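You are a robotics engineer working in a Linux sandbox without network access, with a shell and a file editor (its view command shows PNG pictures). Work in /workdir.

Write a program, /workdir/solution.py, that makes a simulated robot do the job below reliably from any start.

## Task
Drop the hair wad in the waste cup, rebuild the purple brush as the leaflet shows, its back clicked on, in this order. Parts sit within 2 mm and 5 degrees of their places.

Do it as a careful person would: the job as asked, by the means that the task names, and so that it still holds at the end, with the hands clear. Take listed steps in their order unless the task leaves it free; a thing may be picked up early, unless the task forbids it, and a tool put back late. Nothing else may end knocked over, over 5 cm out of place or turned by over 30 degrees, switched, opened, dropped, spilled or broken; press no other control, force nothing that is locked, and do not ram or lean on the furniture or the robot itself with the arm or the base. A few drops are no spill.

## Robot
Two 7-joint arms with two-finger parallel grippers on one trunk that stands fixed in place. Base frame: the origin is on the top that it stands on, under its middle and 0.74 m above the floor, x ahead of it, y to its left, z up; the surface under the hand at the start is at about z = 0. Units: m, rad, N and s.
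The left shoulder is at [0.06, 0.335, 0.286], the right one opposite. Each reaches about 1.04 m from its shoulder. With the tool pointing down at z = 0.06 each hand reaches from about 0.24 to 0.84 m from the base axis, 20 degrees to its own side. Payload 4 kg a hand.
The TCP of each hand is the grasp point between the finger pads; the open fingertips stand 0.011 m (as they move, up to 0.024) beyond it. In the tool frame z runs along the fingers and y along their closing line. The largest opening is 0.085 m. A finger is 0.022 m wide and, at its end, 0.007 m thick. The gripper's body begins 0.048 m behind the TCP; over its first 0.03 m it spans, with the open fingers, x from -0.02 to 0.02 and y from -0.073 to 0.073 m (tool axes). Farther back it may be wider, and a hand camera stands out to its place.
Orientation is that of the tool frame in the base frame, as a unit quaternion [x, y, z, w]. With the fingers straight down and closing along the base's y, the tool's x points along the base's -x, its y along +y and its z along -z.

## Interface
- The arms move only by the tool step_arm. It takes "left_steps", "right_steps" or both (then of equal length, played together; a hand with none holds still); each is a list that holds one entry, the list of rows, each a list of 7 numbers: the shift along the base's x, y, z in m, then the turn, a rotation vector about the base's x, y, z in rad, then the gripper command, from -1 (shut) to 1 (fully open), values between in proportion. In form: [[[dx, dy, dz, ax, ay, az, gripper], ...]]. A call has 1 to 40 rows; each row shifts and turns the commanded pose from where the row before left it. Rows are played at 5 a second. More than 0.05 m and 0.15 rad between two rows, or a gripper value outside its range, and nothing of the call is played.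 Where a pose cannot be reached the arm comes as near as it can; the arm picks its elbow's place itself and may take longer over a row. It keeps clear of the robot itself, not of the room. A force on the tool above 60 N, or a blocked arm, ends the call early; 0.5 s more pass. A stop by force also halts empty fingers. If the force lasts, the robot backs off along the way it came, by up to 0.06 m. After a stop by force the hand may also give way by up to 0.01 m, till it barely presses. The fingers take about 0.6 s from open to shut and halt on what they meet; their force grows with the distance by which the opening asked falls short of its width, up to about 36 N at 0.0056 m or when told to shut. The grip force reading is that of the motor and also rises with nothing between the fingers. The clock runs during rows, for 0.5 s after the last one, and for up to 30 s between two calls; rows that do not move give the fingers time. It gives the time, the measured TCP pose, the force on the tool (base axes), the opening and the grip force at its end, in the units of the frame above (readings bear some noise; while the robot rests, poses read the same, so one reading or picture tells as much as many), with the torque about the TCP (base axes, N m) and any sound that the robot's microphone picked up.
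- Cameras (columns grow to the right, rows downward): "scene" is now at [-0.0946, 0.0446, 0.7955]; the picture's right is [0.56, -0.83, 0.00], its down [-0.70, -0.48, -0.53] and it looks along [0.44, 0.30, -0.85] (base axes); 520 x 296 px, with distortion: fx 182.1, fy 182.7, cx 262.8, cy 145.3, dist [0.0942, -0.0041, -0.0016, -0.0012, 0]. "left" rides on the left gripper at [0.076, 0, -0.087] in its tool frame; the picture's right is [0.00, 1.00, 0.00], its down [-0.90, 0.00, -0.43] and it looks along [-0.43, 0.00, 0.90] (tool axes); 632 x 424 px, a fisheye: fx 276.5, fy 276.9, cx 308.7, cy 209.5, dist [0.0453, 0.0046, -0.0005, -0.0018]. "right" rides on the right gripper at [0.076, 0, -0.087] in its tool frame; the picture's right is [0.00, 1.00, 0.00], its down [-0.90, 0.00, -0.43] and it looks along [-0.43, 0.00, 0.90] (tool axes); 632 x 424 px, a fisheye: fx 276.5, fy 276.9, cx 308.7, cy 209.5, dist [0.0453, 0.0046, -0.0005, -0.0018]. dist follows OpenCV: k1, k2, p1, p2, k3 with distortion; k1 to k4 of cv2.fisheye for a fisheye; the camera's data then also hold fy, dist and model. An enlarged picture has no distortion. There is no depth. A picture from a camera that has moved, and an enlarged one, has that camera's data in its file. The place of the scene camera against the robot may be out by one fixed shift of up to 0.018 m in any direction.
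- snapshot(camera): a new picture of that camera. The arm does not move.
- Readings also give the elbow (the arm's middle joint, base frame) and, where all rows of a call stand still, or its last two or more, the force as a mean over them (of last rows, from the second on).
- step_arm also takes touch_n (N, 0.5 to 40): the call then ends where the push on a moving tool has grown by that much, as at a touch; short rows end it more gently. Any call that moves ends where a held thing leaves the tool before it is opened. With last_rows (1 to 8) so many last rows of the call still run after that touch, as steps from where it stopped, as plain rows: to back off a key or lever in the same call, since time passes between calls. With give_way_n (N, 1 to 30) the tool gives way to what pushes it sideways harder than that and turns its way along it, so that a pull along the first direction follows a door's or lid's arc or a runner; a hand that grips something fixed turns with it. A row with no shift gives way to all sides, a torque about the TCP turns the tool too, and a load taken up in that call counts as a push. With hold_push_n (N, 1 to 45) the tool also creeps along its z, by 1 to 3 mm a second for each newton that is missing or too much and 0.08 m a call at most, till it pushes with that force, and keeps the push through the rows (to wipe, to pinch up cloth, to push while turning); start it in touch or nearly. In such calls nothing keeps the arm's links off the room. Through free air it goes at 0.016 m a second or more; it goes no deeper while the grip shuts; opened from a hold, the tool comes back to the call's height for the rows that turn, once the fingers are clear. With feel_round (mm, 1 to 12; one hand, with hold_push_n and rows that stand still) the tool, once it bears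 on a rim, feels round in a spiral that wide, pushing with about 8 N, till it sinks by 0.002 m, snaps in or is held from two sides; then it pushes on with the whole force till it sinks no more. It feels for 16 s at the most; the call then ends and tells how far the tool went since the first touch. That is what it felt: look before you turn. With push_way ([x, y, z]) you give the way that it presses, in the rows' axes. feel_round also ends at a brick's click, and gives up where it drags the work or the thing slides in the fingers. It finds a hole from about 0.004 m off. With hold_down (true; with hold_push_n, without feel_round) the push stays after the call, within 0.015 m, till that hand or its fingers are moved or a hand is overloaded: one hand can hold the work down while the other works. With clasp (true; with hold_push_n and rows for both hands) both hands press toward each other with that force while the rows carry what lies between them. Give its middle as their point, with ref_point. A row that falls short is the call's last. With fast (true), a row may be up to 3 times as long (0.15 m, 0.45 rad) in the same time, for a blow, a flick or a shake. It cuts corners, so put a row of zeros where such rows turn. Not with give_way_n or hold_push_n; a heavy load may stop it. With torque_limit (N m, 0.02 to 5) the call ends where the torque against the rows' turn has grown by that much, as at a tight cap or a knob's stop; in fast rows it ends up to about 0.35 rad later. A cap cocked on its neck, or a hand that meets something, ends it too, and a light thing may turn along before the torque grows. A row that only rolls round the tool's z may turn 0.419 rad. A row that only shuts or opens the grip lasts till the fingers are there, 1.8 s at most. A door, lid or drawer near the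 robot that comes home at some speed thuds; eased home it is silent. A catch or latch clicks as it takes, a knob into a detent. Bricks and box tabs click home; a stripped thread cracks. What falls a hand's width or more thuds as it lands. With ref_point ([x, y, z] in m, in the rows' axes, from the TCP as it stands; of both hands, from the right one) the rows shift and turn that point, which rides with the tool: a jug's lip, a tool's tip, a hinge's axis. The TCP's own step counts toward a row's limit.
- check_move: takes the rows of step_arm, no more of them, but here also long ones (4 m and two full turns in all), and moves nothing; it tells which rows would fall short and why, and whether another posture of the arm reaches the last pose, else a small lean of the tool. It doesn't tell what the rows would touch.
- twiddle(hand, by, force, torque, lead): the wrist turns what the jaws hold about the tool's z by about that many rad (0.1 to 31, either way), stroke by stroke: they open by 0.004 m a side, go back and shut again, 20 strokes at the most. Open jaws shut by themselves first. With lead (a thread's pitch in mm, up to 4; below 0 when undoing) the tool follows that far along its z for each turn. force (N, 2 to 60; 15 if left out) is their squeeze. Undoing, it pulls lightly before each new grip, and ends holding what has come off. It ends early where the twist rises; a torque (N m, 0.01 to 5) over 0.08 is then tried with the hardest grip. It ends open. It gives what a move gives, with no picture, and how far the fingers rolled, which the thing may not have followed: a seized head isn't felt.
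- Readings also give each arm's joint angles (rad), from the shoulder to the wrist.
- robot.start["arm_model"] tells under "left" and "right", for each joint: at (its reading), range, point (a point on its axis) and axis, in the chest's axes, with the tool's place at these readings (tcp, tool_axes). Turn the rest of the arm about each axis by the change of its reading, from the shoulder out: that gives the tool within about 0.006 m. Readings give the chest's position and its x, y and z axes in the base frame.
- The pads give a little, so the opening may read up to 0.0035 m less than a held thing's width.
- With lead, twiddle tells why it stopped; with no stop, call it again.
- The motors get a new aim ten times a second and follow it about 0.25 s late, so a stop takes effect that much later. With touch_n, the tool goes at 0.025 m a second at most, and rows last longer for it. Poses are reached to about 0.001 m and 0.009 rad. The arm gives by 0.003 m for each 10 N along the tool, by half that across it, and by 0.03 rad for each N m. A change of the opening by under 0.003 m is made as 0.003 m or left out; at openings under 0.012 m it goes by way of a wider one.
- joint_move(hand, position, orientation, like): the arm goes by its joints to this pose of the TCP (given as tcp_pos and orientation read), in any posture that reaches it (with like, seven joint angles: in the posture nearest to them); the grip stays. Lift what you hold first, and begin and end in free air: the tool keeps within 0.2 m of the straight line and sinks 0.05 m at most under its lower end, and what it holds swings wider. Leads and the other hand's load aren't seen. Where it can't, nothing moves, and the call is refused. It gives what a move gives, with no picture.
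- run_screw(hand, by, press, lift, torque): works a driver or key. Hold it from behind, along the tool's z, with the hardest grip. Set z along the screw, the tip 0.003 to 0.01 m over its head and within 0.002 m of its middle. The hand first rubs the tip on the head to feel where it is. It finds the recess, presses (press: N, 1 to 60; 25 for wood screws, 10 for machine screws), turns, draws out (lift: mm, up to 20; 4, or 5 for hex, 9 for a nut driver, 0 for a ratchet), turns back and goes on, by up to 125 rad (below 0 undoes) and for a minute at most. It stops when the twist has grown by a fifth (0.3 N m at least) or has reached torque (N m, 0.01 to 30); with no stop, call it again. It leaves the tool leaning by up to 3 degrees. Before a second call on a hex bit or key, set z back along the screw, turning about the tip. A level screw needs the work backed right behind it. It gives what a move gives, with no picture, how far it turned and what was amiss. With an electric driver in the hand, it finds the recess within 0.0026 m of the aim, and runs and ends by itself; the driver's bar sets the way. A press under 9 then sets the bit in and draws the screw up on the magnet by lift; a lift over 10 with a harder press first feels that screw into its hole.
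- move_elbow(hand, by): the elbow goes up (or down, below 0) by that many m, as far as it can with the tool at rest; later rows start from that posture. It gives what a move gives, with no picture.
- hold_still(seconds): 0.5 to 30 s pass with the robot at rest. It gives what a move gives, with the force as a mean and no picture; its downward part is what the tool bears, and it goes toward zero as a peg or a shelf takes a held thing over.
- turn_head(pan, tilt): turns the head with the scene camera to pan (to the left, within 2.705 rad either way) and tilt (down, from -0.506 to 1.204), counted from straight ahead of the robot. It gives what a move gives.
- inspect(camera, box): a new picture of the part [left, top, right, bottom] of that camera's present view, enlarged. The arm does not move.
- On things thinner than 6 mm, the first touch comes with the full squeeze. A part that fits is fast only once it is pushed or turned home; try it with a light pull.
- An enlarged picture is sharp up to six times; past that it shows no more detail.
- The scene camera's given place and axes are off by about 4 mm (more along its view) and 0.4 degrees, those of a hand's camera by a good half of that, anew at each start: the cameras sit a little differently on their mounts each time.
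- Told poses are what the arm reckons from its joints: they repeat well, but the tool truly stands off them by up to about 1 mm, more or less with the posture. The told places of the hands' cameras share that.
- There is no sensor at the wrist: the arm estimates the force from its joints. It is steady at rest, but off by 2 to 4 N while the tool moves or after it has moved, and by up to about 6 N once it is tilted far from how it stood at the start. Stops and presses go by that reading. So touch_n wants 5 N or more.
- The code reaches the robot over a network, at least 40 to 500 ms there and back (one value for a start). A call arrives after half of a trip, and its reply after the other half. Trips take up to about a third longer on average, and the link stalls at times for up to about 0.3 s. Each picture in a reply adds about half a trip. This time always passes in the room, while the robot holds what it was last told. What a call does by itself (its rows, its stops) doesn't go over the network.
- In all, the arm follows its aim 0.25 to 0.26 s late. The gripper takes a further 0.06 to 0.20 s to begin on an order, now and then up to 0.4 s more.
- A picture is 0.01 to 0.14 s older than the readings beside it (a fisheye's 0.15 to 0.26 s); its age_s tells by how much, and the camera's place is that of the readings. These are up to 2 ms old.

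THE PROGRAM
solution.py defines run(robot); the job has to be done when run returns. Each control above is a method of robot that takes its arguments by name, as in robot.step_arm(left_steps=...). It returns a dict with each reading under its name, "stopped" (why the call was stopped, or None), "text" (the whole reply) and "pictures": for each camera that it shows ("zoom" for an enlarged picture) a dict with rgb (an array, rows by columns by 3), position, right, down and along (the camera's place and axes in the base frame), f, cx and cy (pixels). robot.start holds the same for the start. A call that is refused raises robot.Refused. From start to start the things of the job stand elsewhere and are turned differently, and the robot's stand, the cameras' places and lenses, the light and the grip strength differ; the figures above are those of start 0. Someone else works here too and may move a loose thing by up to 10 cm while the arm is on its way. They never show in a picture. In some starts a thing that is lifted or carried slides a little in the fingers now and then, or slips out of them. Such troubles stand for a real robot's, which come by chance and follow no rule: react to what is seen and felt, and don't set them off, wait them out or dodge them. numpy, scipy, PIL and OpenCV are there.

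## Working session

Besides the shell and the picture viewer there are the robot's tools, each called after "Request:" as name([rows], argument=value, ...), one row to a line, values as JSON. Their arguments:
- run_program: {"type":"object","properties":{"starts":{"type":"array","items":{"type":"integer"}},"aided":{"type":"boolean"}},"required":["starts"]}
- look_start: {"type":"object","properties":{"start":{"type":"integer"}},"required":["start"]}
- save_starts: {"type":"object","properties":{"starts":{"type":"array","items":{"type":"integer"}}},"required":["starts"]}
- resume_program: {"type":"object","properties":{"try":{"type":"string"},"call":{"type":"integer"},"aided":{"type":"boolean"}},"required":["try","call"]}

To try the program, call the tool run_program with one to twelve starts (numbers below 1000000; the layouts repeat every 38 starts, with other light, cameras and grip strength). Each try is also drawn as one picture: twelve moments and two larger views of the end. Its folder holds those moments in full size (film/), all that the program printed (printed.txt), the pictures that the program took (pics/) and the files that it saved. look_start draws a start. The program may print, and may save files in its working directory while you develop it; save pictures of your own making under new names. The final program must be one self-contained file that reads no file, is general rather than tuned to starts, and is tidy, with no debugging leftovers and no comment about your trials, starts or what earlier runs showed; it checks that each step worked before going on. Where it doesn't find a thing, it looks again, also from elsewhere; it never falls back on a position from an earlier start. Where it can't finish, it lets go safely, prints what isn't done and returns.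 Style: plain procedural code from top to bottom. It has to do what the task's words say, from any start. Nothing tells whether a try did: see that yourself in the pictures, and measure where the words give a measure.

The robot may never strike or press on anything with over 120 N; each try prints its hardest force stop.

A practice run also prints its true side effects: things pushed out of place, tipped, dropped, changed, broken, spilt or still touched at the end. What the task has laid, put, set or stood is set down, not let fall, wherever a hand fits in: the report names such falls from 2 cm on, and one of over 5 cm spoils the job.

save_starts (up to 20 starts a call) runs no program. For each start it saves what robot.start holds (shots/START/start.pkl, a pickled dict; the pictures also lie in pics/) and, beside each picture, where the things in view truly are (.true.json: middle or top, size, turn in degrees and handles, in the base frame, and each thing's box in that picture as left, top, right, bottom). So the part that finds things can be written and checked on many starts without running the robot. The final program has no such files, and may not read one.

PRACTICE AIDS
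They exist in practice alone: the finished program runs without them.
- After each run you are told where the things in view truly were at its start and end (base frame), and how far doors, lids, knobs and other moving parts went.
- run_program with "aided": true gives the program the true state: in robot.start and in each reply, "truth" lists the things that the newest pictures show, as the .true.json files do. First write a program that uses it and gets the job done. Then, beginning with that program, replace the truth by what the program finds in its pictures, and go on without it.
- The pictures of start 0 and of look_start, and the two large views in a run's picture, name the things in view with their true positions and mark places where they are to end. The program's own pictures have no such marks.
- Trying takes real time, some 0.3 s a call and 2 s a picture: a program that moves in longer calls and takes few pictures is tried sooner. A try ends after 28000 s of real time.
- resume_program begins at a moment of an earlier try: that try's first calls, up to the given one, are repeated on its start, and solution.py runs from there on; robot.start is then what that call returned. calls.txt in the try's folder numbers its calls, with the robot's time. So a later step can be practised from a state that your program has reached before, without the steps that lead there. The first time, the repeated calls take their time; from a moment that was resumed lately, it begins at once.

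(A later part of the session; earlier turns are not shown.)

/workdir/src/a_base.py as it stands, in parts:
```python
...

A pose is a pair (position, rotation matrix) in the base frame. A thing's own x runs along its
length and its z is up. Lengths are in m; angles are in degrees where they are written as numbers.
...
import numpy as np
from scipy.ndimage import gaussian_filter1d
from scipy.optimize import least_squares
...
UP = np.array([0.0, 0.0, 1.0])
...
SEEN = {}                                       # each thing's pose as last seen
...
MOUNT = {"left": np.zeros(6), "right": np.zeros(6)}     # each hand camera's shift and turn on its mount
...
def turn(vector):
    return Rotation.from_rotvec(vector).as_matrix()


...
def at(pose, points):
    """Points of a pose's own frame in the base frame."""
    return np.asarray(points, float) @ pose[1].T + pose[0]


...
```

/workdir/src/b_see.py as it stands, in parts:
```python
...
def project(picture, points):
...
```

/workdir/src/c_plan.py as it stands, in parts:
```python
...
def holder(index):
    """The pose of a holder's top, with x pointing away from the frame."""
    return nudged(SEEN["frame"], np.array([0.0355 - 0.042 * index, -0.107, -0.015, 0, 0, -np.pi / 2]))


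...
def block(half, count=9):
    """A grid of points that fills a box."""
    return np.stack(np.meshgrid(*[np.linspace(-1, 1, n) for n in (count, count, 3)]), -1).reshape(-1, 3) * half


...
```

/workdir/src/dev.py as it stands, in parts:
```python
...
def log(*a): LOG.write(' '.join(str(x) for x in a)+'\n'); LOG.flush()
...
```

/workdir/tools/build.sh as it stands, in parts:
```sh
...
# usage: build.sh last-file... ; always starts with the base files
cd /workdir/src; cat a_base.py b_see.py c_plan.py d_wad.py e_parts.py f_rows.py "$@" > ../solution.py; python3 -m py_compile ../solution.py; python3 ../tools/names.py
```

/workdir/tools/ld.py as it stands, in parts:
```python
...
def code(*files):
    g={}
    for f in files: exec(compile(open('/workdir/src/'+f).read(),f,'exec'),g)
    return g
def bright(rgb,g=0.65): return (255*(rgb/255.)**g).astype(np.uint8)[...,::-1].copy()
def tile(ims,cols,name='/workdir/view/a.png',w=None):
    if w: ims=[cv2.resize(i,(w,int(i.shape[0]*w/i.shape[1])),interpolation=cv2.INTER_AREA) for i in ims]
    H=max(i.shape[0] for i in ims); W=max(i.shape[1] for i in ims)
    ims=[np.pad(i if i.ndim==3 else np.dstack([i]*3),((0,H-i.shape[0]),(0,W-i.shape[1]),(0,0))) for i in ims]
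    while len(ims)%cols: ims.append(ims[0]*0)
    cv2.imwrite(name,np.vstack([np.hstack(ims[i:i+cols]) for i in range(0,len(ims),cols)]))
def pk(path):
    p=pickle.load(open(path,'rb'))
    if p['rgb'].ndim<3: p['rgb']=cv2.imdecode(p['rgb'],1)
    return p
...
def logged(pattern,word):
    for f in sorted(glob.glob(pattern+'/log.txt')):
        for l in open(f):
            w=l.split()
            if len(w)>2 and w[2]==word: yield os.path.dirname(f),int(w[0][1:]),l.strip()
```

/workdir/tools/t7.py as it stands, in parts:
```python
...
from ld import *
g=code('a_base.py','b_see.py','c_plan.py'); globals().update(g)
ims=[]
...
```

Request:
run_program(starts=[0,3,5,7,9,11], aided=true)

```text
start 0: the program ran to its end; ended at 473 s after 278 calls; force stops 0; side effects: none; picture: runs/023_start0/film.png
truly, at the start (base frame, m): hair wad middle [0.373, 0.615, 0.051], turned 0.0 degrees; waste cup top [0.33, 0.723, 0.016], turned -90.0 degrees; red brush cushion middle [0.198, 0.26, 0.02], turned 165.0 degrees; pin row middle [0.352, 0.505, 0.027], turned 0.0 degrees; pin row middle [0.352, 0.463, 0.027], turned 0.0 degrees; pin row middle [0.352, 0.421, 0.027], turned 0.0 degrees; pin row middle [0.352, 0.379, 0.027], turned 0.0 degrees; pin row middle [0.352, 0.337, 0.027], turned 0.0 degrees; pin row middle [0.352, 0.295, 0.027], turned 0.0 degrees; pin row middle [0.352, 0.253, 0.027], turned 0.0 degrees; pin row middle [0.352, 0.211, 0.027], turned 0.0 degrees; pin row middle [0.352, 0.169, 0.027], turned 0.0 degrees; pin row middle [0.352, 0.127, 0.027], turned 0.0 degrees; purple brush back middle [0.211, 0.145, 0.019], turned -118.0 degrees; hairbrush middle [0.3, 0.615, 0.029], turned 0.0 degrees; brush leaflet middle [0.578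, 0.422, 0.133], turned -91.0 degrees
truly, at the end (base frame, m): hair wad middle [0.373, 0.615, 0.051], turned 0.0 degrees; red brush cushion middle [0.245, 0.471, 0.04], turned 90.0 degrees; pin row middle [0.318, 0.485, 0.027], turned 14.0 degrees; pin row middle [0.226, 0.471, 0.032], turned 90.0 degrees; pin row middle [0.23, 0.471, 0.032], turned 90.0 degrees; pin row middle [0.31, 0.417, 0.026], turned 50.0 degrees; pin row middle [0.234, 0.471, 0.032], turned 90.0 degrees; pin row middle [0.238, 0.47, 0.032], turned 90.0 degrees; pin row middle [0.288, 0.402, 0.022], turned 61.0 degrees; pin row middle [0.352, 0.211, 0.027], turned 0.0 degrees; pin row middle [0.352, 0.169, 0.027], turned 0.0 degrees; pin row middle [0.425, -0.035, 0.001], turned 0.0 degrees; purple brush back middle [0.211, 0.145, 0.019], turned -118.0 degrees; purple brush handle middle [0.245, 0.406, 0.043], turned -90.0 degrees; brush board middle [0.3, 0.425, 0.023], turned -90.0 degrees; hairbrush middle [0.3, 0.615, 0.029], turned 0.0 degrees

start 3: the program ran to its end; ended at 563 s after 317 calls; force stops 0; side effects: none; picture: runs/023_start3/film.png
truly, at the start (base frame, m): hair wad middle [0.423, 0.665, 0.051], turned 0.0 degrees; waste cup top [0.38, 0.773, 0.016], turned -90.0 degrees; red brush cushion middle [0.242, 0.293, 0.02], turned 136.0 degrees; pin row middle [0.402, 0.555, 0.027], turned 0.0 degrees; pin row middle [0.402, 0.513, 0.027], turned 0.0 degrees; pin row middle [0.402, 0.471, 0.027], turned 0.0 degrees; pin row middle [0.402, 0.429, 0.027], turned 0.0 degrees; pin row middle [0.402, 0.387, 0.027], turned 0.0 degrees; pin row middle [0.402, 0.345, 0.027], turned 0.0 degrees; pin row middle [0.402, 0.303, 0.027], turned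 0.0 degrees; pin row middle [0.402, 0.261, 0.027], turned 0.0 degrees; pin row middle [0.402, 0.219, 0.027], turned 0.0 degrees; pin row middle [0.402, 0.177, 0.027], turned 0.0 degrees; purple brush back middle [0.203, 0.145, 0.015], turned 0.0 degrees; yellow t-shirt middle [0.203, -0.085, 0.035], its own corners (two of the hem, then the upper outer ends) [[0.123, -0.079, 0.002], [0.202, -0.059, 0.001], [0.221, -0.183, 0.001], [0.143, -0.012, 0.003]], the middle of its top edge [0.296, -0.137, 0.002], 18% lying open; hairbrush middle [0.35, 0.665, 0.029], turned 0.0 degrees
truly, at the end (base frame, m): red brush cushion middle [0.295, 0.52, 0.04], turned 90.0 degrees; pin row middle [0.276, 0.52, 0.032], turned 90.0 degrees; pin row middle [0.281, 0.52, 0.032], turned 90.0 degrees; pin row middle [0.392, 0.489, 0.026], turned 6.0 degrees; pin row middle [0.285, 0.52, 0.032], turned 90.0 degrees; pin row middle [0.289, 0.52, 0.032], turned 90.0 degrees; pin row middle [0.39, 0.369, 0.021], turned 6.0 degrees; pin row middle [0.293, 0.52, 0.032], turned 90.0 degrees; pin row middle [0.298, 0.52, 0.032], turned 90.0 degrees; pin row middle [0.331, 0.415, 0.013], turned 92.0 degrees; pin row middle [0.475, 0.023, 0.001], turned 1.0 degrees; purple brush back middle [0.203, 0.145, 0.015], turned 0.0 degrees; purple brush handle middle [0.295, 0.455, 0.043], turned -90.0 degrees; brush board middle [0.35, 0.475, 0.023], turned -90.0 degrees; hairbrush middle [0.35, 0.665, 0.029], turned 0.0 degrees; waste cup middle [0.38, 0.773, 0.042], turned -90.0 degrees

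start 5: the program ran to its end; ended at 500 s after 317 calls; force stops 0; side effects: none; picture: runs/023_start5/film.png
truly, at the start (base frame, m): hair wad middle [0.373, 0.615, 0.051], turned 0.0 degrees; waste cup top [0.33, 0.723, 0.016], turned -90.0 degrees; red brush cushion middle [0.196, 0.231, 0.02], turned 163.0 degrees; pin row middle [0.352, 0.505, 0.027], turned 0.0 degrees; pin row middle [0.352, 0.463, 0.027], turned 0.0 degrees; pin row middle [0.352, 0.421, 0.027], turned 0.0 degrees; pin row middle [0.352, 0.379, 0.027], turned 0.0 degrees; pin row middle [0.352, 0.337, 0.027], turned 0.0 degrees; pin row middle [0.352, 0.295, 0.027], turned 0.0 degrees; pin row middle [0.352, 0.253, 0.027], turned 0.0 degrees; pin row middle [0.352, 0.211, 0.027], turned 0.0 degrees; pin row middle [0.352, 0.169, 0.027], turned 0.0 degrees; pin row middle [0.352, 0.127, 0.027], turned 0.0 degrees; purple brush back middle [0.236, 0.068, 0.018], turned 160.0 degrees; purple brush handle middle [0.245, 0.405, 0.043], turned -90.0 degrees; brush leaflet middle [0.559, 0.389, 0.133], turned -90.0 degrees
truly, at the end (base frame, m): red brush cushion middle [0.245, 0.471, 0.04], turned 90.0 degrees; pin row middle [0.226, 0.471, 0.032], turned 90.0 degrees; pin row middle [0.23, 0.471, 0.032], turned 90.0 degrees; pin row middle [0.331, 0.448, 0.02], turned 0.0 degrees; pin row middle [0.235, 0.471, 0.032], turned 90.0 degrees; pin row middle [0.239, 0.471, 0.032], turned 90.0 degrees; pin row middle [0.311, 0.363, 0.021], turned 2.0 degrees; pin row middle [0.243, 0.47, 0.032], turned 90.0 degrees; pin row middle [0.247, 0.47, 0.032], turned 90.0 degrees; pin row middle [0.252, 0.433, 0.05], turned 79.0 degrees; pin row middle [0.425, -0.026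, 0.001], turned 0.0 degrees; purple brush back middle [0.235, 0.067, 0.018], turned 161.0 degrees; purple brush handle middle [0.245, 0.406, 0.043], turned -90.0 degrees; brush board middle [0.3, 0.425, 0.023], turned -90.0 degrees; hairbrush middle [0.3, 0.615, 0.029], turned 0.0 degrees; brush leaflet middle [0.559, 0.389, 0.133], turned -90.0 degrees

start 7: the program ran to its end; ended at 476 s after 313 calls; force stops 0; side effects: none; picture: runs/023_start7/film.png
truly, at the start (base frame, m): hair wad middle [0.373, 0.615, 0.051], turned 0.0 degrees; waste cup top [0.33, 0.723, 0.016], turned -90.0 degrees; red brush cushion middle [0.189, 0.249, 0.02], turned -128.0 degrees; pin row middle [0.352, 0.505, 0.027], turned 0.0 degrees; pin row middle [0.352, 0.463, 0.027], turned 0.0 degrees; pin row middle [0.352, 0.421, 0.027], turned 0.0 degrees; pin row middle [0.352, 0.379, 0.027], turned 0.0 degrees; pin row middle [0.352, 0.337, 0.027], turned 0.0 degrees; pin row middle [0.352, 0.295, 0.027], turned 0.0 degrees; pin row middle [0.352, 0.253, 0.027], turned 0.0 degrees; pin row middle [0.352, 0.211, 0.027], turned 0.0 degrees; pin row middle [0.352, 0.169, 0.027], turned 0.0 degrees; pin row middle [0.352, 0.127, 0.027], turned 0.0 degrees; purple brush back middle [0.202, 0.057, 0.015], turned -79.0 degrees; waste cup middle [0.33, 0.723, 0.042], turned -90.0 degrees; hairbrush middle [0.3, 0.615, 0.029], turned 0.0 degrees
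truly, at the end (base frame, m): red brush cushion middle [0.246, 0.469, 0.04], turned -90.0 degrees; pin row middle [0.226, 0.469, 0.032], turned 90.0 degrees; pin row middle [0.231, 0.469, 0.032], turned 90.0 degrees; pin row middle [0.352, 0.421, 0.027], turned 0.0 degrees; pin row middle [0.235, 0.47, 0.032], turned 90.0 degrees; pin row middle [0.239, 0.469, 0.032], turned 90.0 degrees; pin row middle [0.32, 0.347, 0.023], turned 3.0 degrees; pin row middle [0.243, 0.469, 0.032], turned 90.0 degrees; pin row middle [0.248, 0.469, 0.032], turned 90.0 degrees; pin row middle [0.278, 0.385, 0.031], turned 73.0 degrees; pin row middle [0.425, -0.028, 0.001], turned 0.0 degrees; purple brush back middle [0.202, 0.057, 0.015], turned -79.0 degrees; purple brush handle middle [0.246, 0.405, 0.043], turned -90.0 degrees; brush board middle [0.3, 0.425, 0.023], turned -90.0 degrees; hairbrush middle [0.3, 0.615, 0.029], turned 0.0 degrees; brush leaflet middle [0.563, 0.469, 0.133], turned -88.0 degrees

start 9: the program ran to its end; ended at 494 s after 312 calls; force stops 0; side effects: none; picture: runs/023_start9/film.png
truly, at the start (base frame, m): hair wad middle [0.373, 0.615, 0.051], turned 0.0 degrees; waste cup top [0.364, 0.713, 0.016], turned -89.0 degrees; red brush cushion middle [0.2, 0.241, 0.02], turned -171.0 degrees; pin row middle [0.352, 0.505, 0.027], turned 0.0 degrees; pin row middle [0.352, 0.463, 0.027], turned 0.0 degrees; pin row middle [0.352, 0.421, 0.027], turned 0.0 degrees; pin row middle [0.352, 0.379, 0.027], turned 0.0 degrees; pin row middle [0.352, 0.337, 0.027], turned 0.0 degrees; pin row middle [0.352, 0.295, 0.027], turned 0.0 degrees; pin row middle [0.352, 0.253, 0.027], turned 0.0 degrees; pin row middle [0.352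, 0.211, 0.027], turned 0.0 degrees; pin row middle [0.352, 0.169, 0.027], turned 0.0 degrees; pin row middle [0.352, 0.127, 0.027], turned 0.0 degrees; purple brush back middle [0.18, 0.103, 0.017], turned 71.0 degrees; purple brush handle middle [0.245, 0.405, 0.043], turned -90.0 degrees; brush board middle [0.3, 0.425, 0.023], turned -90.0 degrees
truly, at the end (base frame, m): red brush cushion middle [0.245, 0.47, 0.04], turned -90.0 degrees; pin row middle [0.226, 0.469, 0.032], turned 90.0 degrees; pin row middle [0.23, 0.47, 0.032], turned 90.0 degrees; pin row middle [0.314, 0.44, 0.027], turned 24.0 degrees; pin row middle [0.235, 0.469, 0.032], turned 90.0 degrees; pin row middle [0.239, 0.47, 0.032], turned 90.0 degrees; pin row middle [0.323, 0.343, 0.026], turned 35.0 degrees; pin row middle [0.243, 0.47, 0.032], turned 90.0 degrees; pin row middle [0.248, 0.47, 0.032], turned 90.0 degrees; pin row middle [0.294, 0.389, 0.02], turned 70.0 degrees; pin row middle [0.424, -0.026, 0.001], turned 1.0 degrees; purple brush back middle [0.18, 0.103, 0.017], turned 71.0 degrees; purple brush handle middle [0.245, 0.405, 0.043], turned -90.0 degrees; brush board middle [0.3, 0.425, 0.023], turned -90.0 degrees; hairbrush middle [0.3, 0.615, 0.029], turned 0.0 degrees; brush leaflet middle [0.579, 0.468, 0.133], turned -96.0 degrees

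start 11: the program ran to its end; ended at 455 s after 274 calls; force stops 0; side effects: none; picture: runs/023_start11/film.png
truly, at the start (base frame, m): hair wad middle [0.452, 0.541, 0.051], turned -2.0 degrees; waste cup top [0.38, 0.673, 0.016], turned -90.0 degrees; red brush cushion middle [0.244, 0.198, 0.02], turned 66.0 degrees; pin row middle [0.402, 0.455, 0.027], turned 0.0 degrees; pin row middle [0.402, 0.413, 0.027], turned 0.0 degrees; pin row middle [0.402, 0.371, 0.027], turned 0.0 degrees; pin row middle [0.402, 0.329, 0.027], turned 0.0 degrees; pin row middle [0.402, 0.287, 0.027], turned 0.0 degrees; pin row middle [0.402, 0.245, 0.027], turned 0.0 degrees; pin row middle [0.402, 0.203, 0.027], turned 0.0 degrees; pin row middle [0.402, 0.161, 0.027], turned 0.0 degrees; pin row middle [0.402, 0.119, 0.027], turned 0.0 degrees; pin row middle [0.402, 0.077, 0.027], turned 0.0 degrees; purple brush back middle [0.285, 0.058, 0.019], turned -103.0 degrees; hairbrush middle [0.379, 0.543, 0.029], turned -2.0 degrees; brush leaflet middle [0.621, 0.369, 0.133], turned -91.0 degrees
truly, at the end (base frame, m): hair wad middle [0.452, 0.541, 0.051], turned -2.0 degrees; red brush cushion middle [0.296, 0.419, 0.04], turned -90.0 degrees; pin row middle [0.276, 0.419, 0.032], turned 90.0 degrees; pin row middle [0.357, 0.428, 0.034], turned 25.0 degrees; pin row middle [0.28, 0.42, 0.032], turned 90.0 degrees; pin row middle [0.285, 0.419, 0.032], turned 90.0 degrees; pin row middle [0.378, 0.322, 0.026], turned 20.0 degrees; pin row middle [0.289, 0.419, 0.032], turned 90.0 degrees; pin row middle [0.294, 0.419, 0.032], turned 90.0 degrees; pin row middle [0.3, 0.385, 0.05], turned 80.0 degrees; pin row middle [0.402, 0.119,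 0.027], turned 0.0 degrees; pin row middle [0.475, -0.087, 0.001], turned 0.0 degrees; purple brush back middle [0.285, 0.058, 0.019], turned -103.0 degrees; purple brush handle middle [0.295, 0.355, 0.043], turned -90.0 degrees; brush board middle [0.35, 0.375, 0.023], turned -90.0 degrees; hairbrush middle [0.379, 0.543, 0.029], turned -2.0 degrees
```

```bash
cd /workdir; grep -A3 CHECK runs/023_start0/log.txt | cut -c1-330; grep -h "slot_cover\|ROW\|SETBACK\|no row\|no view\|!!" runs/023_start*/log.txt | cut -c1-150 | head -50; grep -h spine_at runs/023_start{0,3}/log.txt | cut -c1-120| head -8
```

```text
CHECK 0 [390.7 -55.6 115.1] y-0.0 t135.2 {'stopped': None, 'text': 'every row is in reach', 'every row is in reach': ''}
at [-0.5 -0.1 -0.3]
CHECK -20 [386.5 -55.4 114.5] y-14.0 t131.9 {'stopped': None, 'text': 'every row is in reach', 'every row is in reach': ''}
at [-1.2  0.3 -1.3]
  #119 !! right hand out of reach, approached as far as the arm can: row 2 (row 2: joint 4 at its end (1 is at the shoulder); short by 0.003 m and 0.07 rad)
CHECK -35 [385.0 -55.4 129.1] y-14.6 t131.4 {'stopped': None, 'text': 'every row is in reach', 'every row is in reach': ''}
at [-0.5 -0.8  0.8]
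#135 t249 spine_at [352.6 504.9 42.9] y0.0 t0.0 T([352, 505, 27], 0.0, 0)
#139 t255 close_on left [357.9 505.3 62.0] y-0.1 t167.9 w0.0036
  #119 !! right hand out of reach, approached as far as the arm can: row 2 (row 2: joint 4 at its end (1 is at the shoulder); short by 0.003 m and 0.0
#175 t311 slot_cover 100 0 0 0 0 0 0 0 0 0 [([425, -35, 1], 0.0, 88)]
#194 t338 slot_cover 100 100 0 0 0 0 0 0 0 0 [([425, -35, 1], 0.0, 88)]
#234 t403 slot_cover 100 100 100 0 0 0 0 0 0 0 [([425, -35, 1], 0.0, 88)]
#257 t434 slot_cover 100 100 100 100 0 0 0 0 0 0 [([425, -35, 1], 0.0, 88)]
  #98 !! right hand out of reach, approached as far as the arm can: row 4 (row 4: joint 4 at its end (1 is at the shoulder); short by 0.003 m and 0.08
#130 t234 slot_cover 100 0 0 0 0 0 0 0 0 0 [([475, -87, 1], 0.0, 88)]
#174 t301 slot_cover 100 100 0 0 0 0 0 0 0 0 [([357, 428, 34], 26.0, 66), ([475, -87, 1], 0.0, 88)]
#193 t327 slot_cover 100 100 100 0 0 0 0 0 0 0 [([357, 428, 34], 26.0, 66), ([475, -87, 1], 0.0, 88)]
#234 t390 slot_cover 100 100 100 100 0 0 0 0 0 0 [([357, 428, 34], 26.0, 66), ([475, -87, 1], 0.0, 88)]
#253 t416 slot_cover 100 100 100 100 100 0 0 0 0 0 [([357, 428, 34], 26.0, 66), ([475, -87, 1], 0.0, 88)]
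#158 t295 slot_cover 100 0 0 0 0 0 0 0 0 0 [([475, 23, 1], 1.0, 88)]
#178 t326 slot_cover 100 100 0 0 0 0 0 0 0 0 [([475, 23, 1], 1.0, 88)]
#218 t394 slot_cover 100 100 100 0 0 0 0 0 0 0 [([475, 23, 1], 1.0, 88)]
#237 t424 slot_cover 100 100 100 100 0 0 0 0 0 0 [([475, 23, 1], 1.0, 88)]
#277 t492 slot_cover 100 100 100 100 100 0 0 0 0 0 [([390, 369, 21], 6.0, 60), ([475, 23, 1], 1.0, 88)]
#296 t522 slot_cover 100 100 100 100 100 100 0 0 0 0 [([390, 369, 21], 6.0, 60), ([475, 23, 1], 1.0, 88)]
  #109 !! right hand out of reach, approached as far as the arm can: row 6 (row 6: joint 4 at its end (1 is at the shoulder); short by 0.009 m and 0.0
  #121 !! right hand out of reach, approached as far as the arm can: row 2 (row 2: joint 4 at its end (1 is at the shoulder); short by 0.003 m and 0.0
#156 t262 slot_cover 100 0 0 0 0 0 0 0 0 0 [([425, -26, 1], 0.0, 88)]
#175 t288 slot_cover 100 100 0 0 0 0 0 0 0 0 [([425, -26, 1], 0.0, 88)]
#215 t348 slot_cover 100 100 100 0 0 0 0 0 0 0 [([331, 448, 20], 0.0, 58), ([425, -26, 1], 0.0, 88)]
#234 t373 slot_cover 100 100 100 100 0 0 0 0 0 0 [([331, 448, 20], 0.0, 58), ([425, -26, 1], 0.0, 88)]
#274 t434 slot_cover 100 100 100 100 100 0 0 0 0 0 [([331, 448, 20], 0.0, 58), ([311, 363, 21], 2.0, 59), ([425, -26, 1], 0.0, 88)]
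#296 t462 slot_cover 100 100 100 100 100 100 0 0 0 0 [([331, 448, 20], 0.0, 58), ([311, 363, 21], 2.0, 59), ([425, -26, 1], 0.0, 88)]
  #107 !! right hand out of reach, approached as far as the arm can: row 6 (row 6: joint 4 at its end (1 is at the shoulder); short by 0.009 m and 0.0
  #119 !! right hand out of reach, approached as far as the arm can: row 2 (row 2: joint 4 at its end (1 is at the shoulder); short by 0.003 m and 0.0
#150 t249 slot_cover 100 0 0 0 0 0 0 0 0 0 [([425, -28, 1], 0.0, 88)]
#170 t274 slot_cover 100 100 0 0 0 0 0 0 0 0 [([425, -28, 1], 0.0, 88)]
#210 t330 slot_cover 100 100 100 0 0 0 0 0 0 0 [([425, -28, 1], 0.0, 88)]
#229 t354 slot_cover 100 100 100 100 0 0 0 0 0 0 [([425, -28, 1], 0.0, 88)]
#269 t412 slot_cover 100 100 100 100 100 0 0 0 0 0 [([320, 347, 23], 3.0, 130), ([425, -28, 1], 0.0, 88)]
#292 t441 slot_cover 100 100 100 100 100 100 0 0 0 0 [([320, 347, 23], 3.0, 130), ([425, -28, 1], 0.0, 88)]
  #111 !! right hand out of reach, approached as far as the arm can: row 6 (row 6: joint 4 at its end (1 is at the shoulder); short by 0.009 m and 0.0
  #123 !! right hand out of reach, approached as far as the arm can: row 2 (row 2: joint 4 at its end (1 is at the shoulder); short by 0.003 m and 0.0
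#154 t262 slot_cover 100 0 0 0 0 0 0 0 0 0 [([424, -26, 1], 1.0, 88)]
#173 t287 slot_cover 100 100 0 0 0 0 0 0 0 0 [([424, -26, 1], 1.0, 88)]
#213 t347 slot_cover 100 100 100 0 0 0 0 0 0 0 [([424, -26, 1], 1.0, 88)]
#232 t372 slot_cover 100 100 100 100 0 0 0 0 0 0 [([424, -26, 1], 1.0, 88)]
#272 t432 slot_cover 100 100 100 100 100 0 0 0 0 0 [([424, -26, 1], 1.0, 88)]
#291 t457 slot_cover 100 100 100 100 100 100 0 0 0 0 [([424, -26, 1], 1.0, 88)]
#73 t132 spine_at [352.9 126.8 42.9] y0.0 t0.0 T([352, 127, 27], 0.0, 0)
#135 t249 spine_at [352.6 504.9 42.9] y0.0 t0.0 T([352, 505, 27], 0.0, 0)
#156 t286 spine_at [352.6 463.1 42.9] y0.0 t0.0 T([352, 463, 27], 0.0, 0)
#179 t317 spine_at [352.7 421.0 42.9] y0.0 t0.0 T([352, 421, 27], 0.0, 0)
#198 t344 spine_at [352.7 379.0 42.9] y0.0 t0.0 T([352, 379, 27], 0.0, 0)
#219 t382 spine_at [352.7 336.9 42.9] y0.0 t0.0 T([352, 337, 27], 0.0, 0)
#238 t409 spine_at [352.8 295.1 42.9] y0.0 t0.0 T([352, 295, 27], 0.0, 0)
#261 t440 spine_at [352.8 252.9 42.9] y0.0 t0.0 T([352, 253, 27], 0.0, 0)
```

```bash
cd /workdir; cat > tools/t9.py <<'E'
import sys; sys.path.insert(0,'tools')
from ld import *
def sets(pattern='runs/023_start*'):
    for d,n,l in logged(pattern,'VIEWS'):
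        ns=sorted(int(f[-7:-4]) for f in glob.glob(d+'/p*.pkl')); ns=[m for m in ns if m<=n][-3:]
        yield d,n,l,[pk(d+'/p%03d.pkl'%m) for m in ns]
if __name__=='__main__':
    ims=[]
    S=list(sets())
    for d,n,l,ps in S[int(sys.argv[1]):int(sys.argv[2])]:
        print(d,l[:200]); ims+=[bright(p['rgb']) for p in ps]
    tile(ims,6,w=320)
E
python3 tools/t9.py 0 8; python3 - <<'E'
import sys; sys.path.insert(0,'tools')
from ld import *
fs=sorted(glob.glob('runs/023_start0/p*.pkl')); ims=[bright(pk(f)['rgb']) for f in fs if 96<int(f[-7:-4])<106]
tile(ims,2,'/workdir/view/b.png')
E
```

```text
runs/023_start0 #94 t0 VIEWS right [0.426, -0.03, 0.0] [([425, -35, 1], 0.0, 88)]
runs/023_start0 #152 t0 VIEWS left [0.3017, 0.4918, 0.03] [([318, 485, 27], 13.0, 11), ([425, -35, 1], 0.0, 88)]
runs/023_start0 #215 t0 VIEWS left [0.2972, 0.4268, 0.03] [([318, 485, 27], 13.0, 9), ([309, 418, 26], 47.0, 103), ([425, -35, 1], 0.0, 88)]
runs/023_start0 #278 t0 VIEWS left [0.2615, 0.444, 0.03] [([318, 485, 27], 14.0, 8), ([310, 417, 26], 50.0, 103), ([288, 402, 22], 61.0, 75), ([425, -35, 1], 0.0, 88)]
runs/023_start11 #73 t0 VIEWS right [0.4746, -0.0805, 0.0] [([475, -87, 1], 0.0, 88)]
runs/023_start11 #151 t0 VIEWS left [0.3363, 0.4191, 0.03] [([356, 428, 34], 26.0, 66), ([475, -87, 1], 0.0, 88)]
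runs/023_start11 #214 t0 VIEWS left [0.3652, 0.3357, 0.03] [([357, 428, 34], 26.0, 66), ([378, 322, 26], 20.0, 79), ([475, -87, 1], 0.0, 88)]
runs/023_start11 #274 t0 VIEWS left [0.2987, 0.4232, 0.03] [([357, 428, 34], 25.0, 66), ([378, 322, 26], 20.0, 79), ([300, 385, 50], 80.0, 89), ([475, -87, 1], 0.0, 88)]
```

View /workdir/view/a.png

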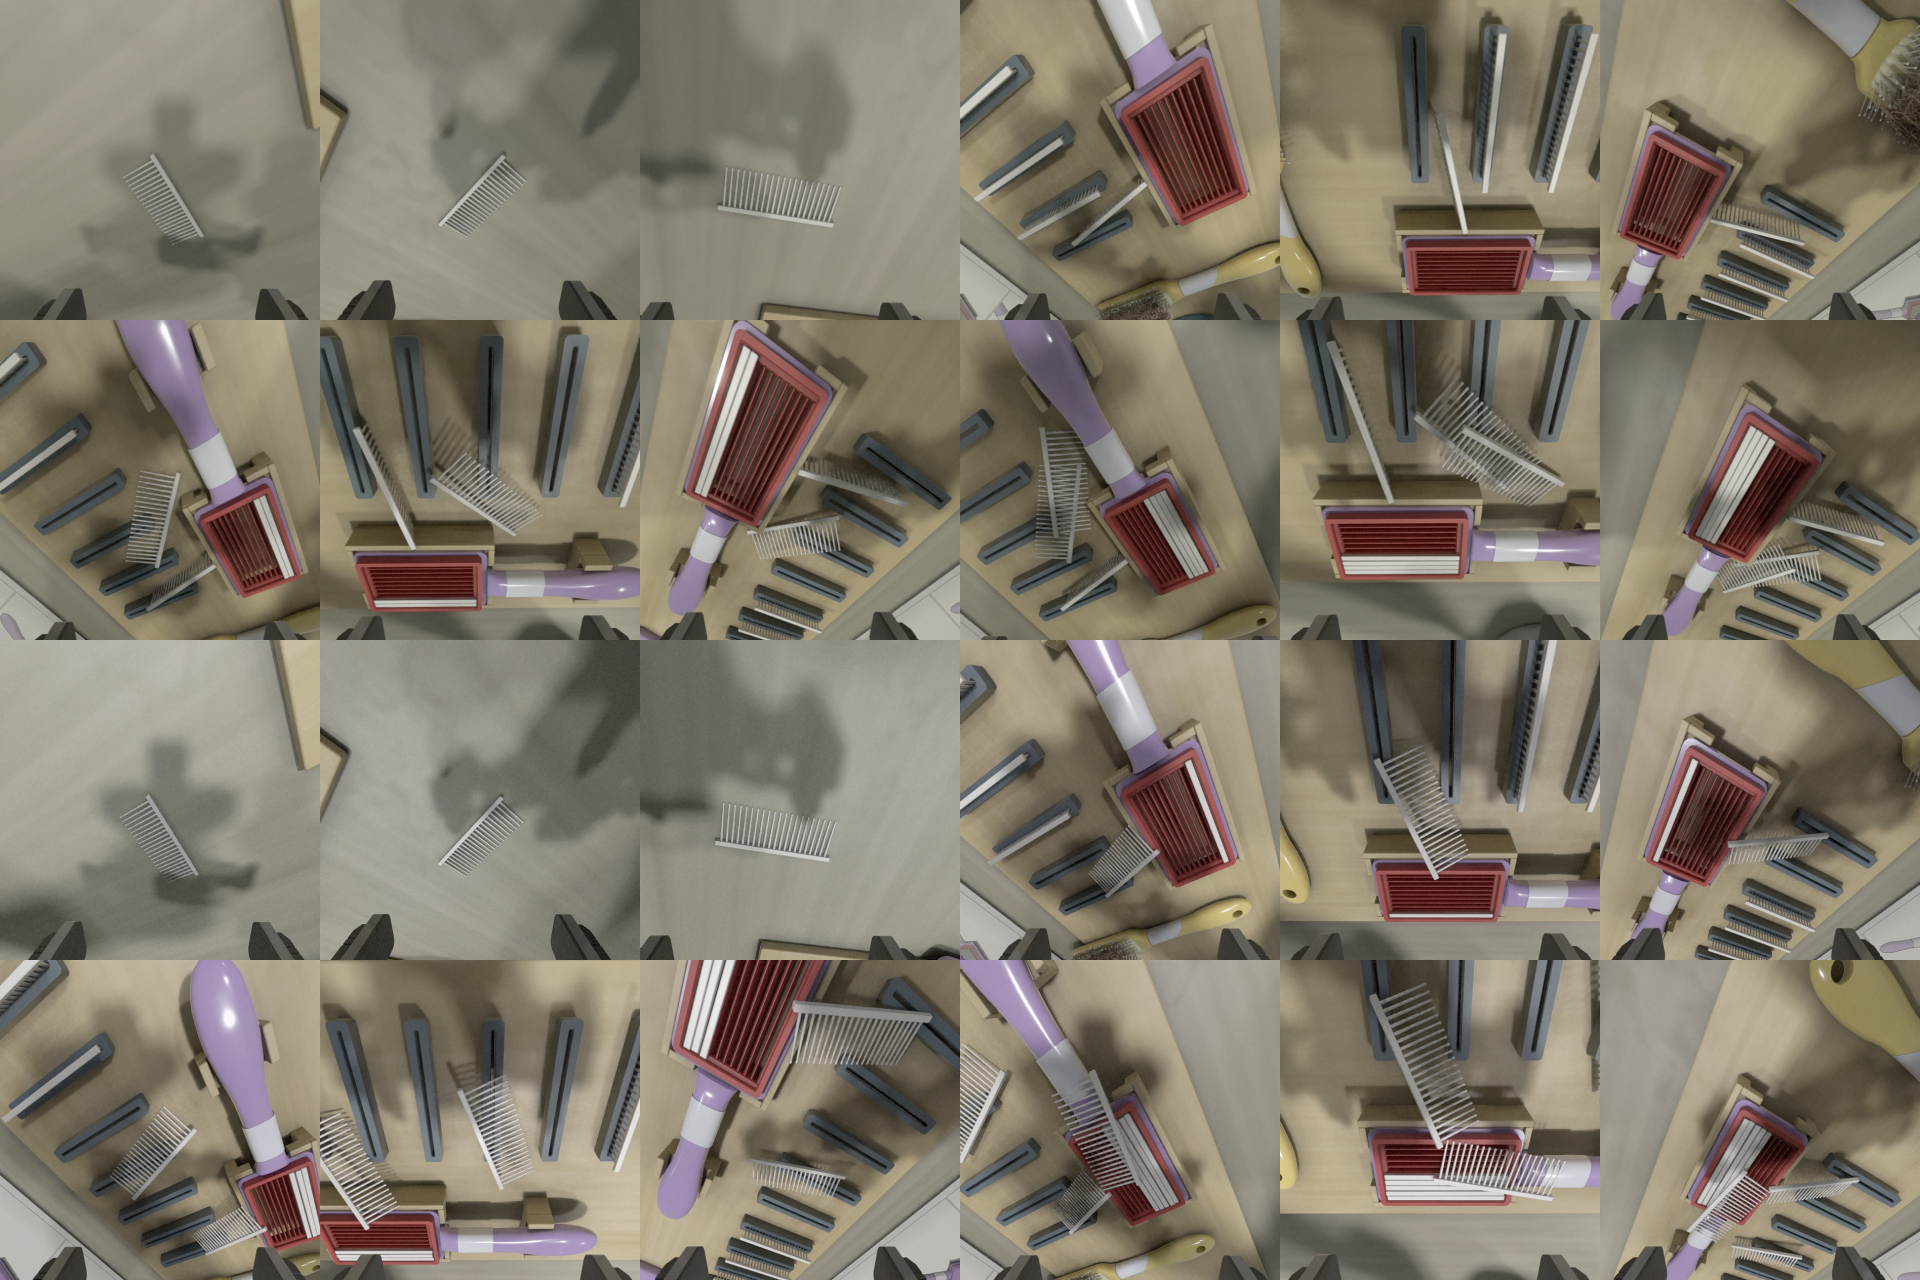

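View /workdir/view/b.png

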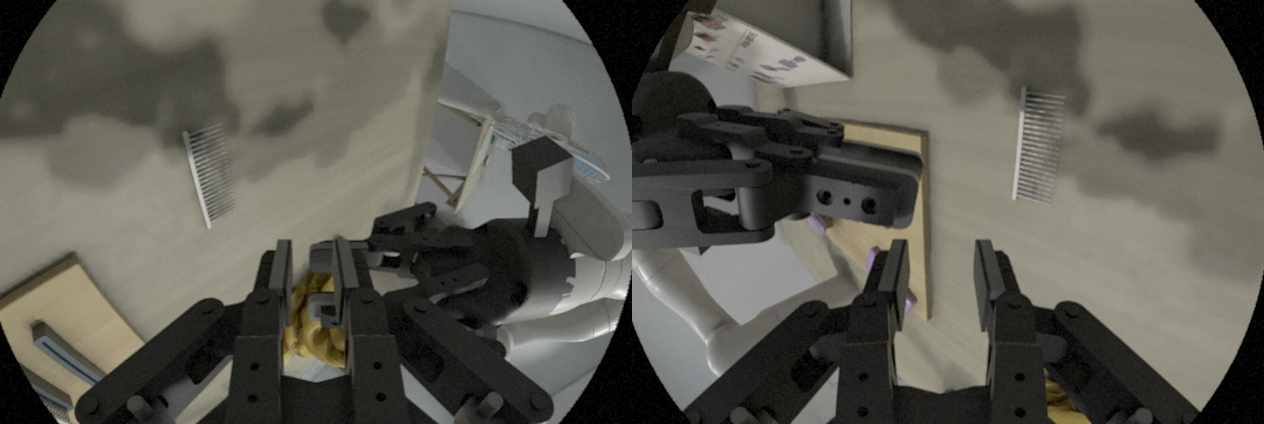

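```bash
cd /workdir; cat > src/b2_comb.py <<'E'
def pin_grid(along, down):
    return np.array([[x, 0.0, z] for x in along for z in down])


def stripes(picture, near, known):
    """A map of a picture's fine stripes: the cosine and sine of twice the direction across them.
    Stripes that known things have, given as (corners, direction), are left out."""
    millimetre = 0.001 * picture["f"] / np.linalg.norm(near - picture["position"])
    light = np.log(picture["rgb"].min(2) + np.float32(8))
    fine = cv2.GaussianBlur(light, (0, 0), 0.3 * millimetre) - cv2.GaussianBlur(light, (0, 0), 0.8 * millimetre)
    slope = (np.gradient(fine, axis=1) + 1j * np.gradient(fine, axis=0)) * millimetre
    square = gaussian_filter(slope ** 2 / (np.abs(slope) ** 2 + EPS ** 2), 1.0 * millimetre)
    for corners, direction in known:
        area = cv2.fillConvexPoly(np.zeros(light.shape, np.uint8), cv2.convexHull(np.int32(project(picture, corners))), 1)
        u, v = project(picture, corners.mean(0) + 0.001 * direction) - project(picture, corners.mean(0))
        square[(area > 0) & (np.abs(np.angle(square / (v - 1j * u) ** 2)) < 0.8)] = 0
    return np.float32(np.stack([square.real, square.imag], -1))


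def evolve(rate, poses, spread, rounds):
    """Improve many poses by trial: the best are copied with ever smaller random changes."""
    random = np.random.default_rng(0)
    for shrink in 0.8 ** np.arange(rounds):
        scores = rate(*poses)
        best = np.argsort(-scores)[np.arange(1500) % 60]
        change = random.normal(size=(1500, 6)) * spread * shrink * (random.random((1500, 6)) < 0.5)
        change[:60] = 0
        places, turns = poses[0][best], poses[1][best]
        poses = places + np.einsum("nij,nj->ni", turns, change[:, :3]), turns @ turn(change[:, 3:])
    return poses, scores.max()


def pixels_of(picture, places, turns, points):
    return np.float32(project(picture, places[:, None] + np.einsum("nij,mj->nmi", turns, points)))
E
cat > tools/t10.py <<'E'
import sys,time; sys.path.insert(0,'tools')
from t9 import *
from scipy.ndimage import gaussian_filter
g=code('a_base.py','b_see.py','b2_comb.py','c_plan.py','e_parts.py','f_rows.py'); g['gaussian_filter']=gaussian_filter; g['EPS']=0.02; globals().update(g)
S=list(sets()); ims=[]
for i in eval(sys.argv[1]):
    d,n,l,ps=S[i]; SEEN.update(ps[-1]['seen']); near=np.array(eval(l[l.index('['):l.index(']')+1]))
    for p in ps:
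        MOUNT[p['hand']]=p['mount']
        standing=[k for k in range(10) if any(np.linalg.norm(c-holder(k)[0])<0.004 and t<3 for c,y,t in tr(p,'pin row'))]
        known=[(at(holder(k),block((0.041,0.002,0.009),2)+[0,0,0.009]),UP) for k in standing]+[(at(SEEN['frame'],block((0.049,0.029,0.004),2)+[0,0,0.004]),SEEN['frame'][1][:,0])]
        J=stripes(p,near,known); hsv=np.dstack([(np.arctan2(J[...,1],J[...,0])/np.pi*90+90),255+0*J[...,0],np.clip(np.hypot(J[...,0],J[...,1])*300,0,255)]).astype(np.uint8)
        ims.append(cv2.cvtColor(hsv,cv2.COLOR_HSV2BGR))
    print(0.001*p['f']/np.linalg.norm(near-p['position']))
tile(ims,6,w=300)
E
python3 tools/t10.py "[0,1,2,5,6,7]"
```

```text
2.7893652857461837
2.396941512739446
2.4072348581697094
2.3633247683287806
2.362614039129842
2.3562087506114833
```

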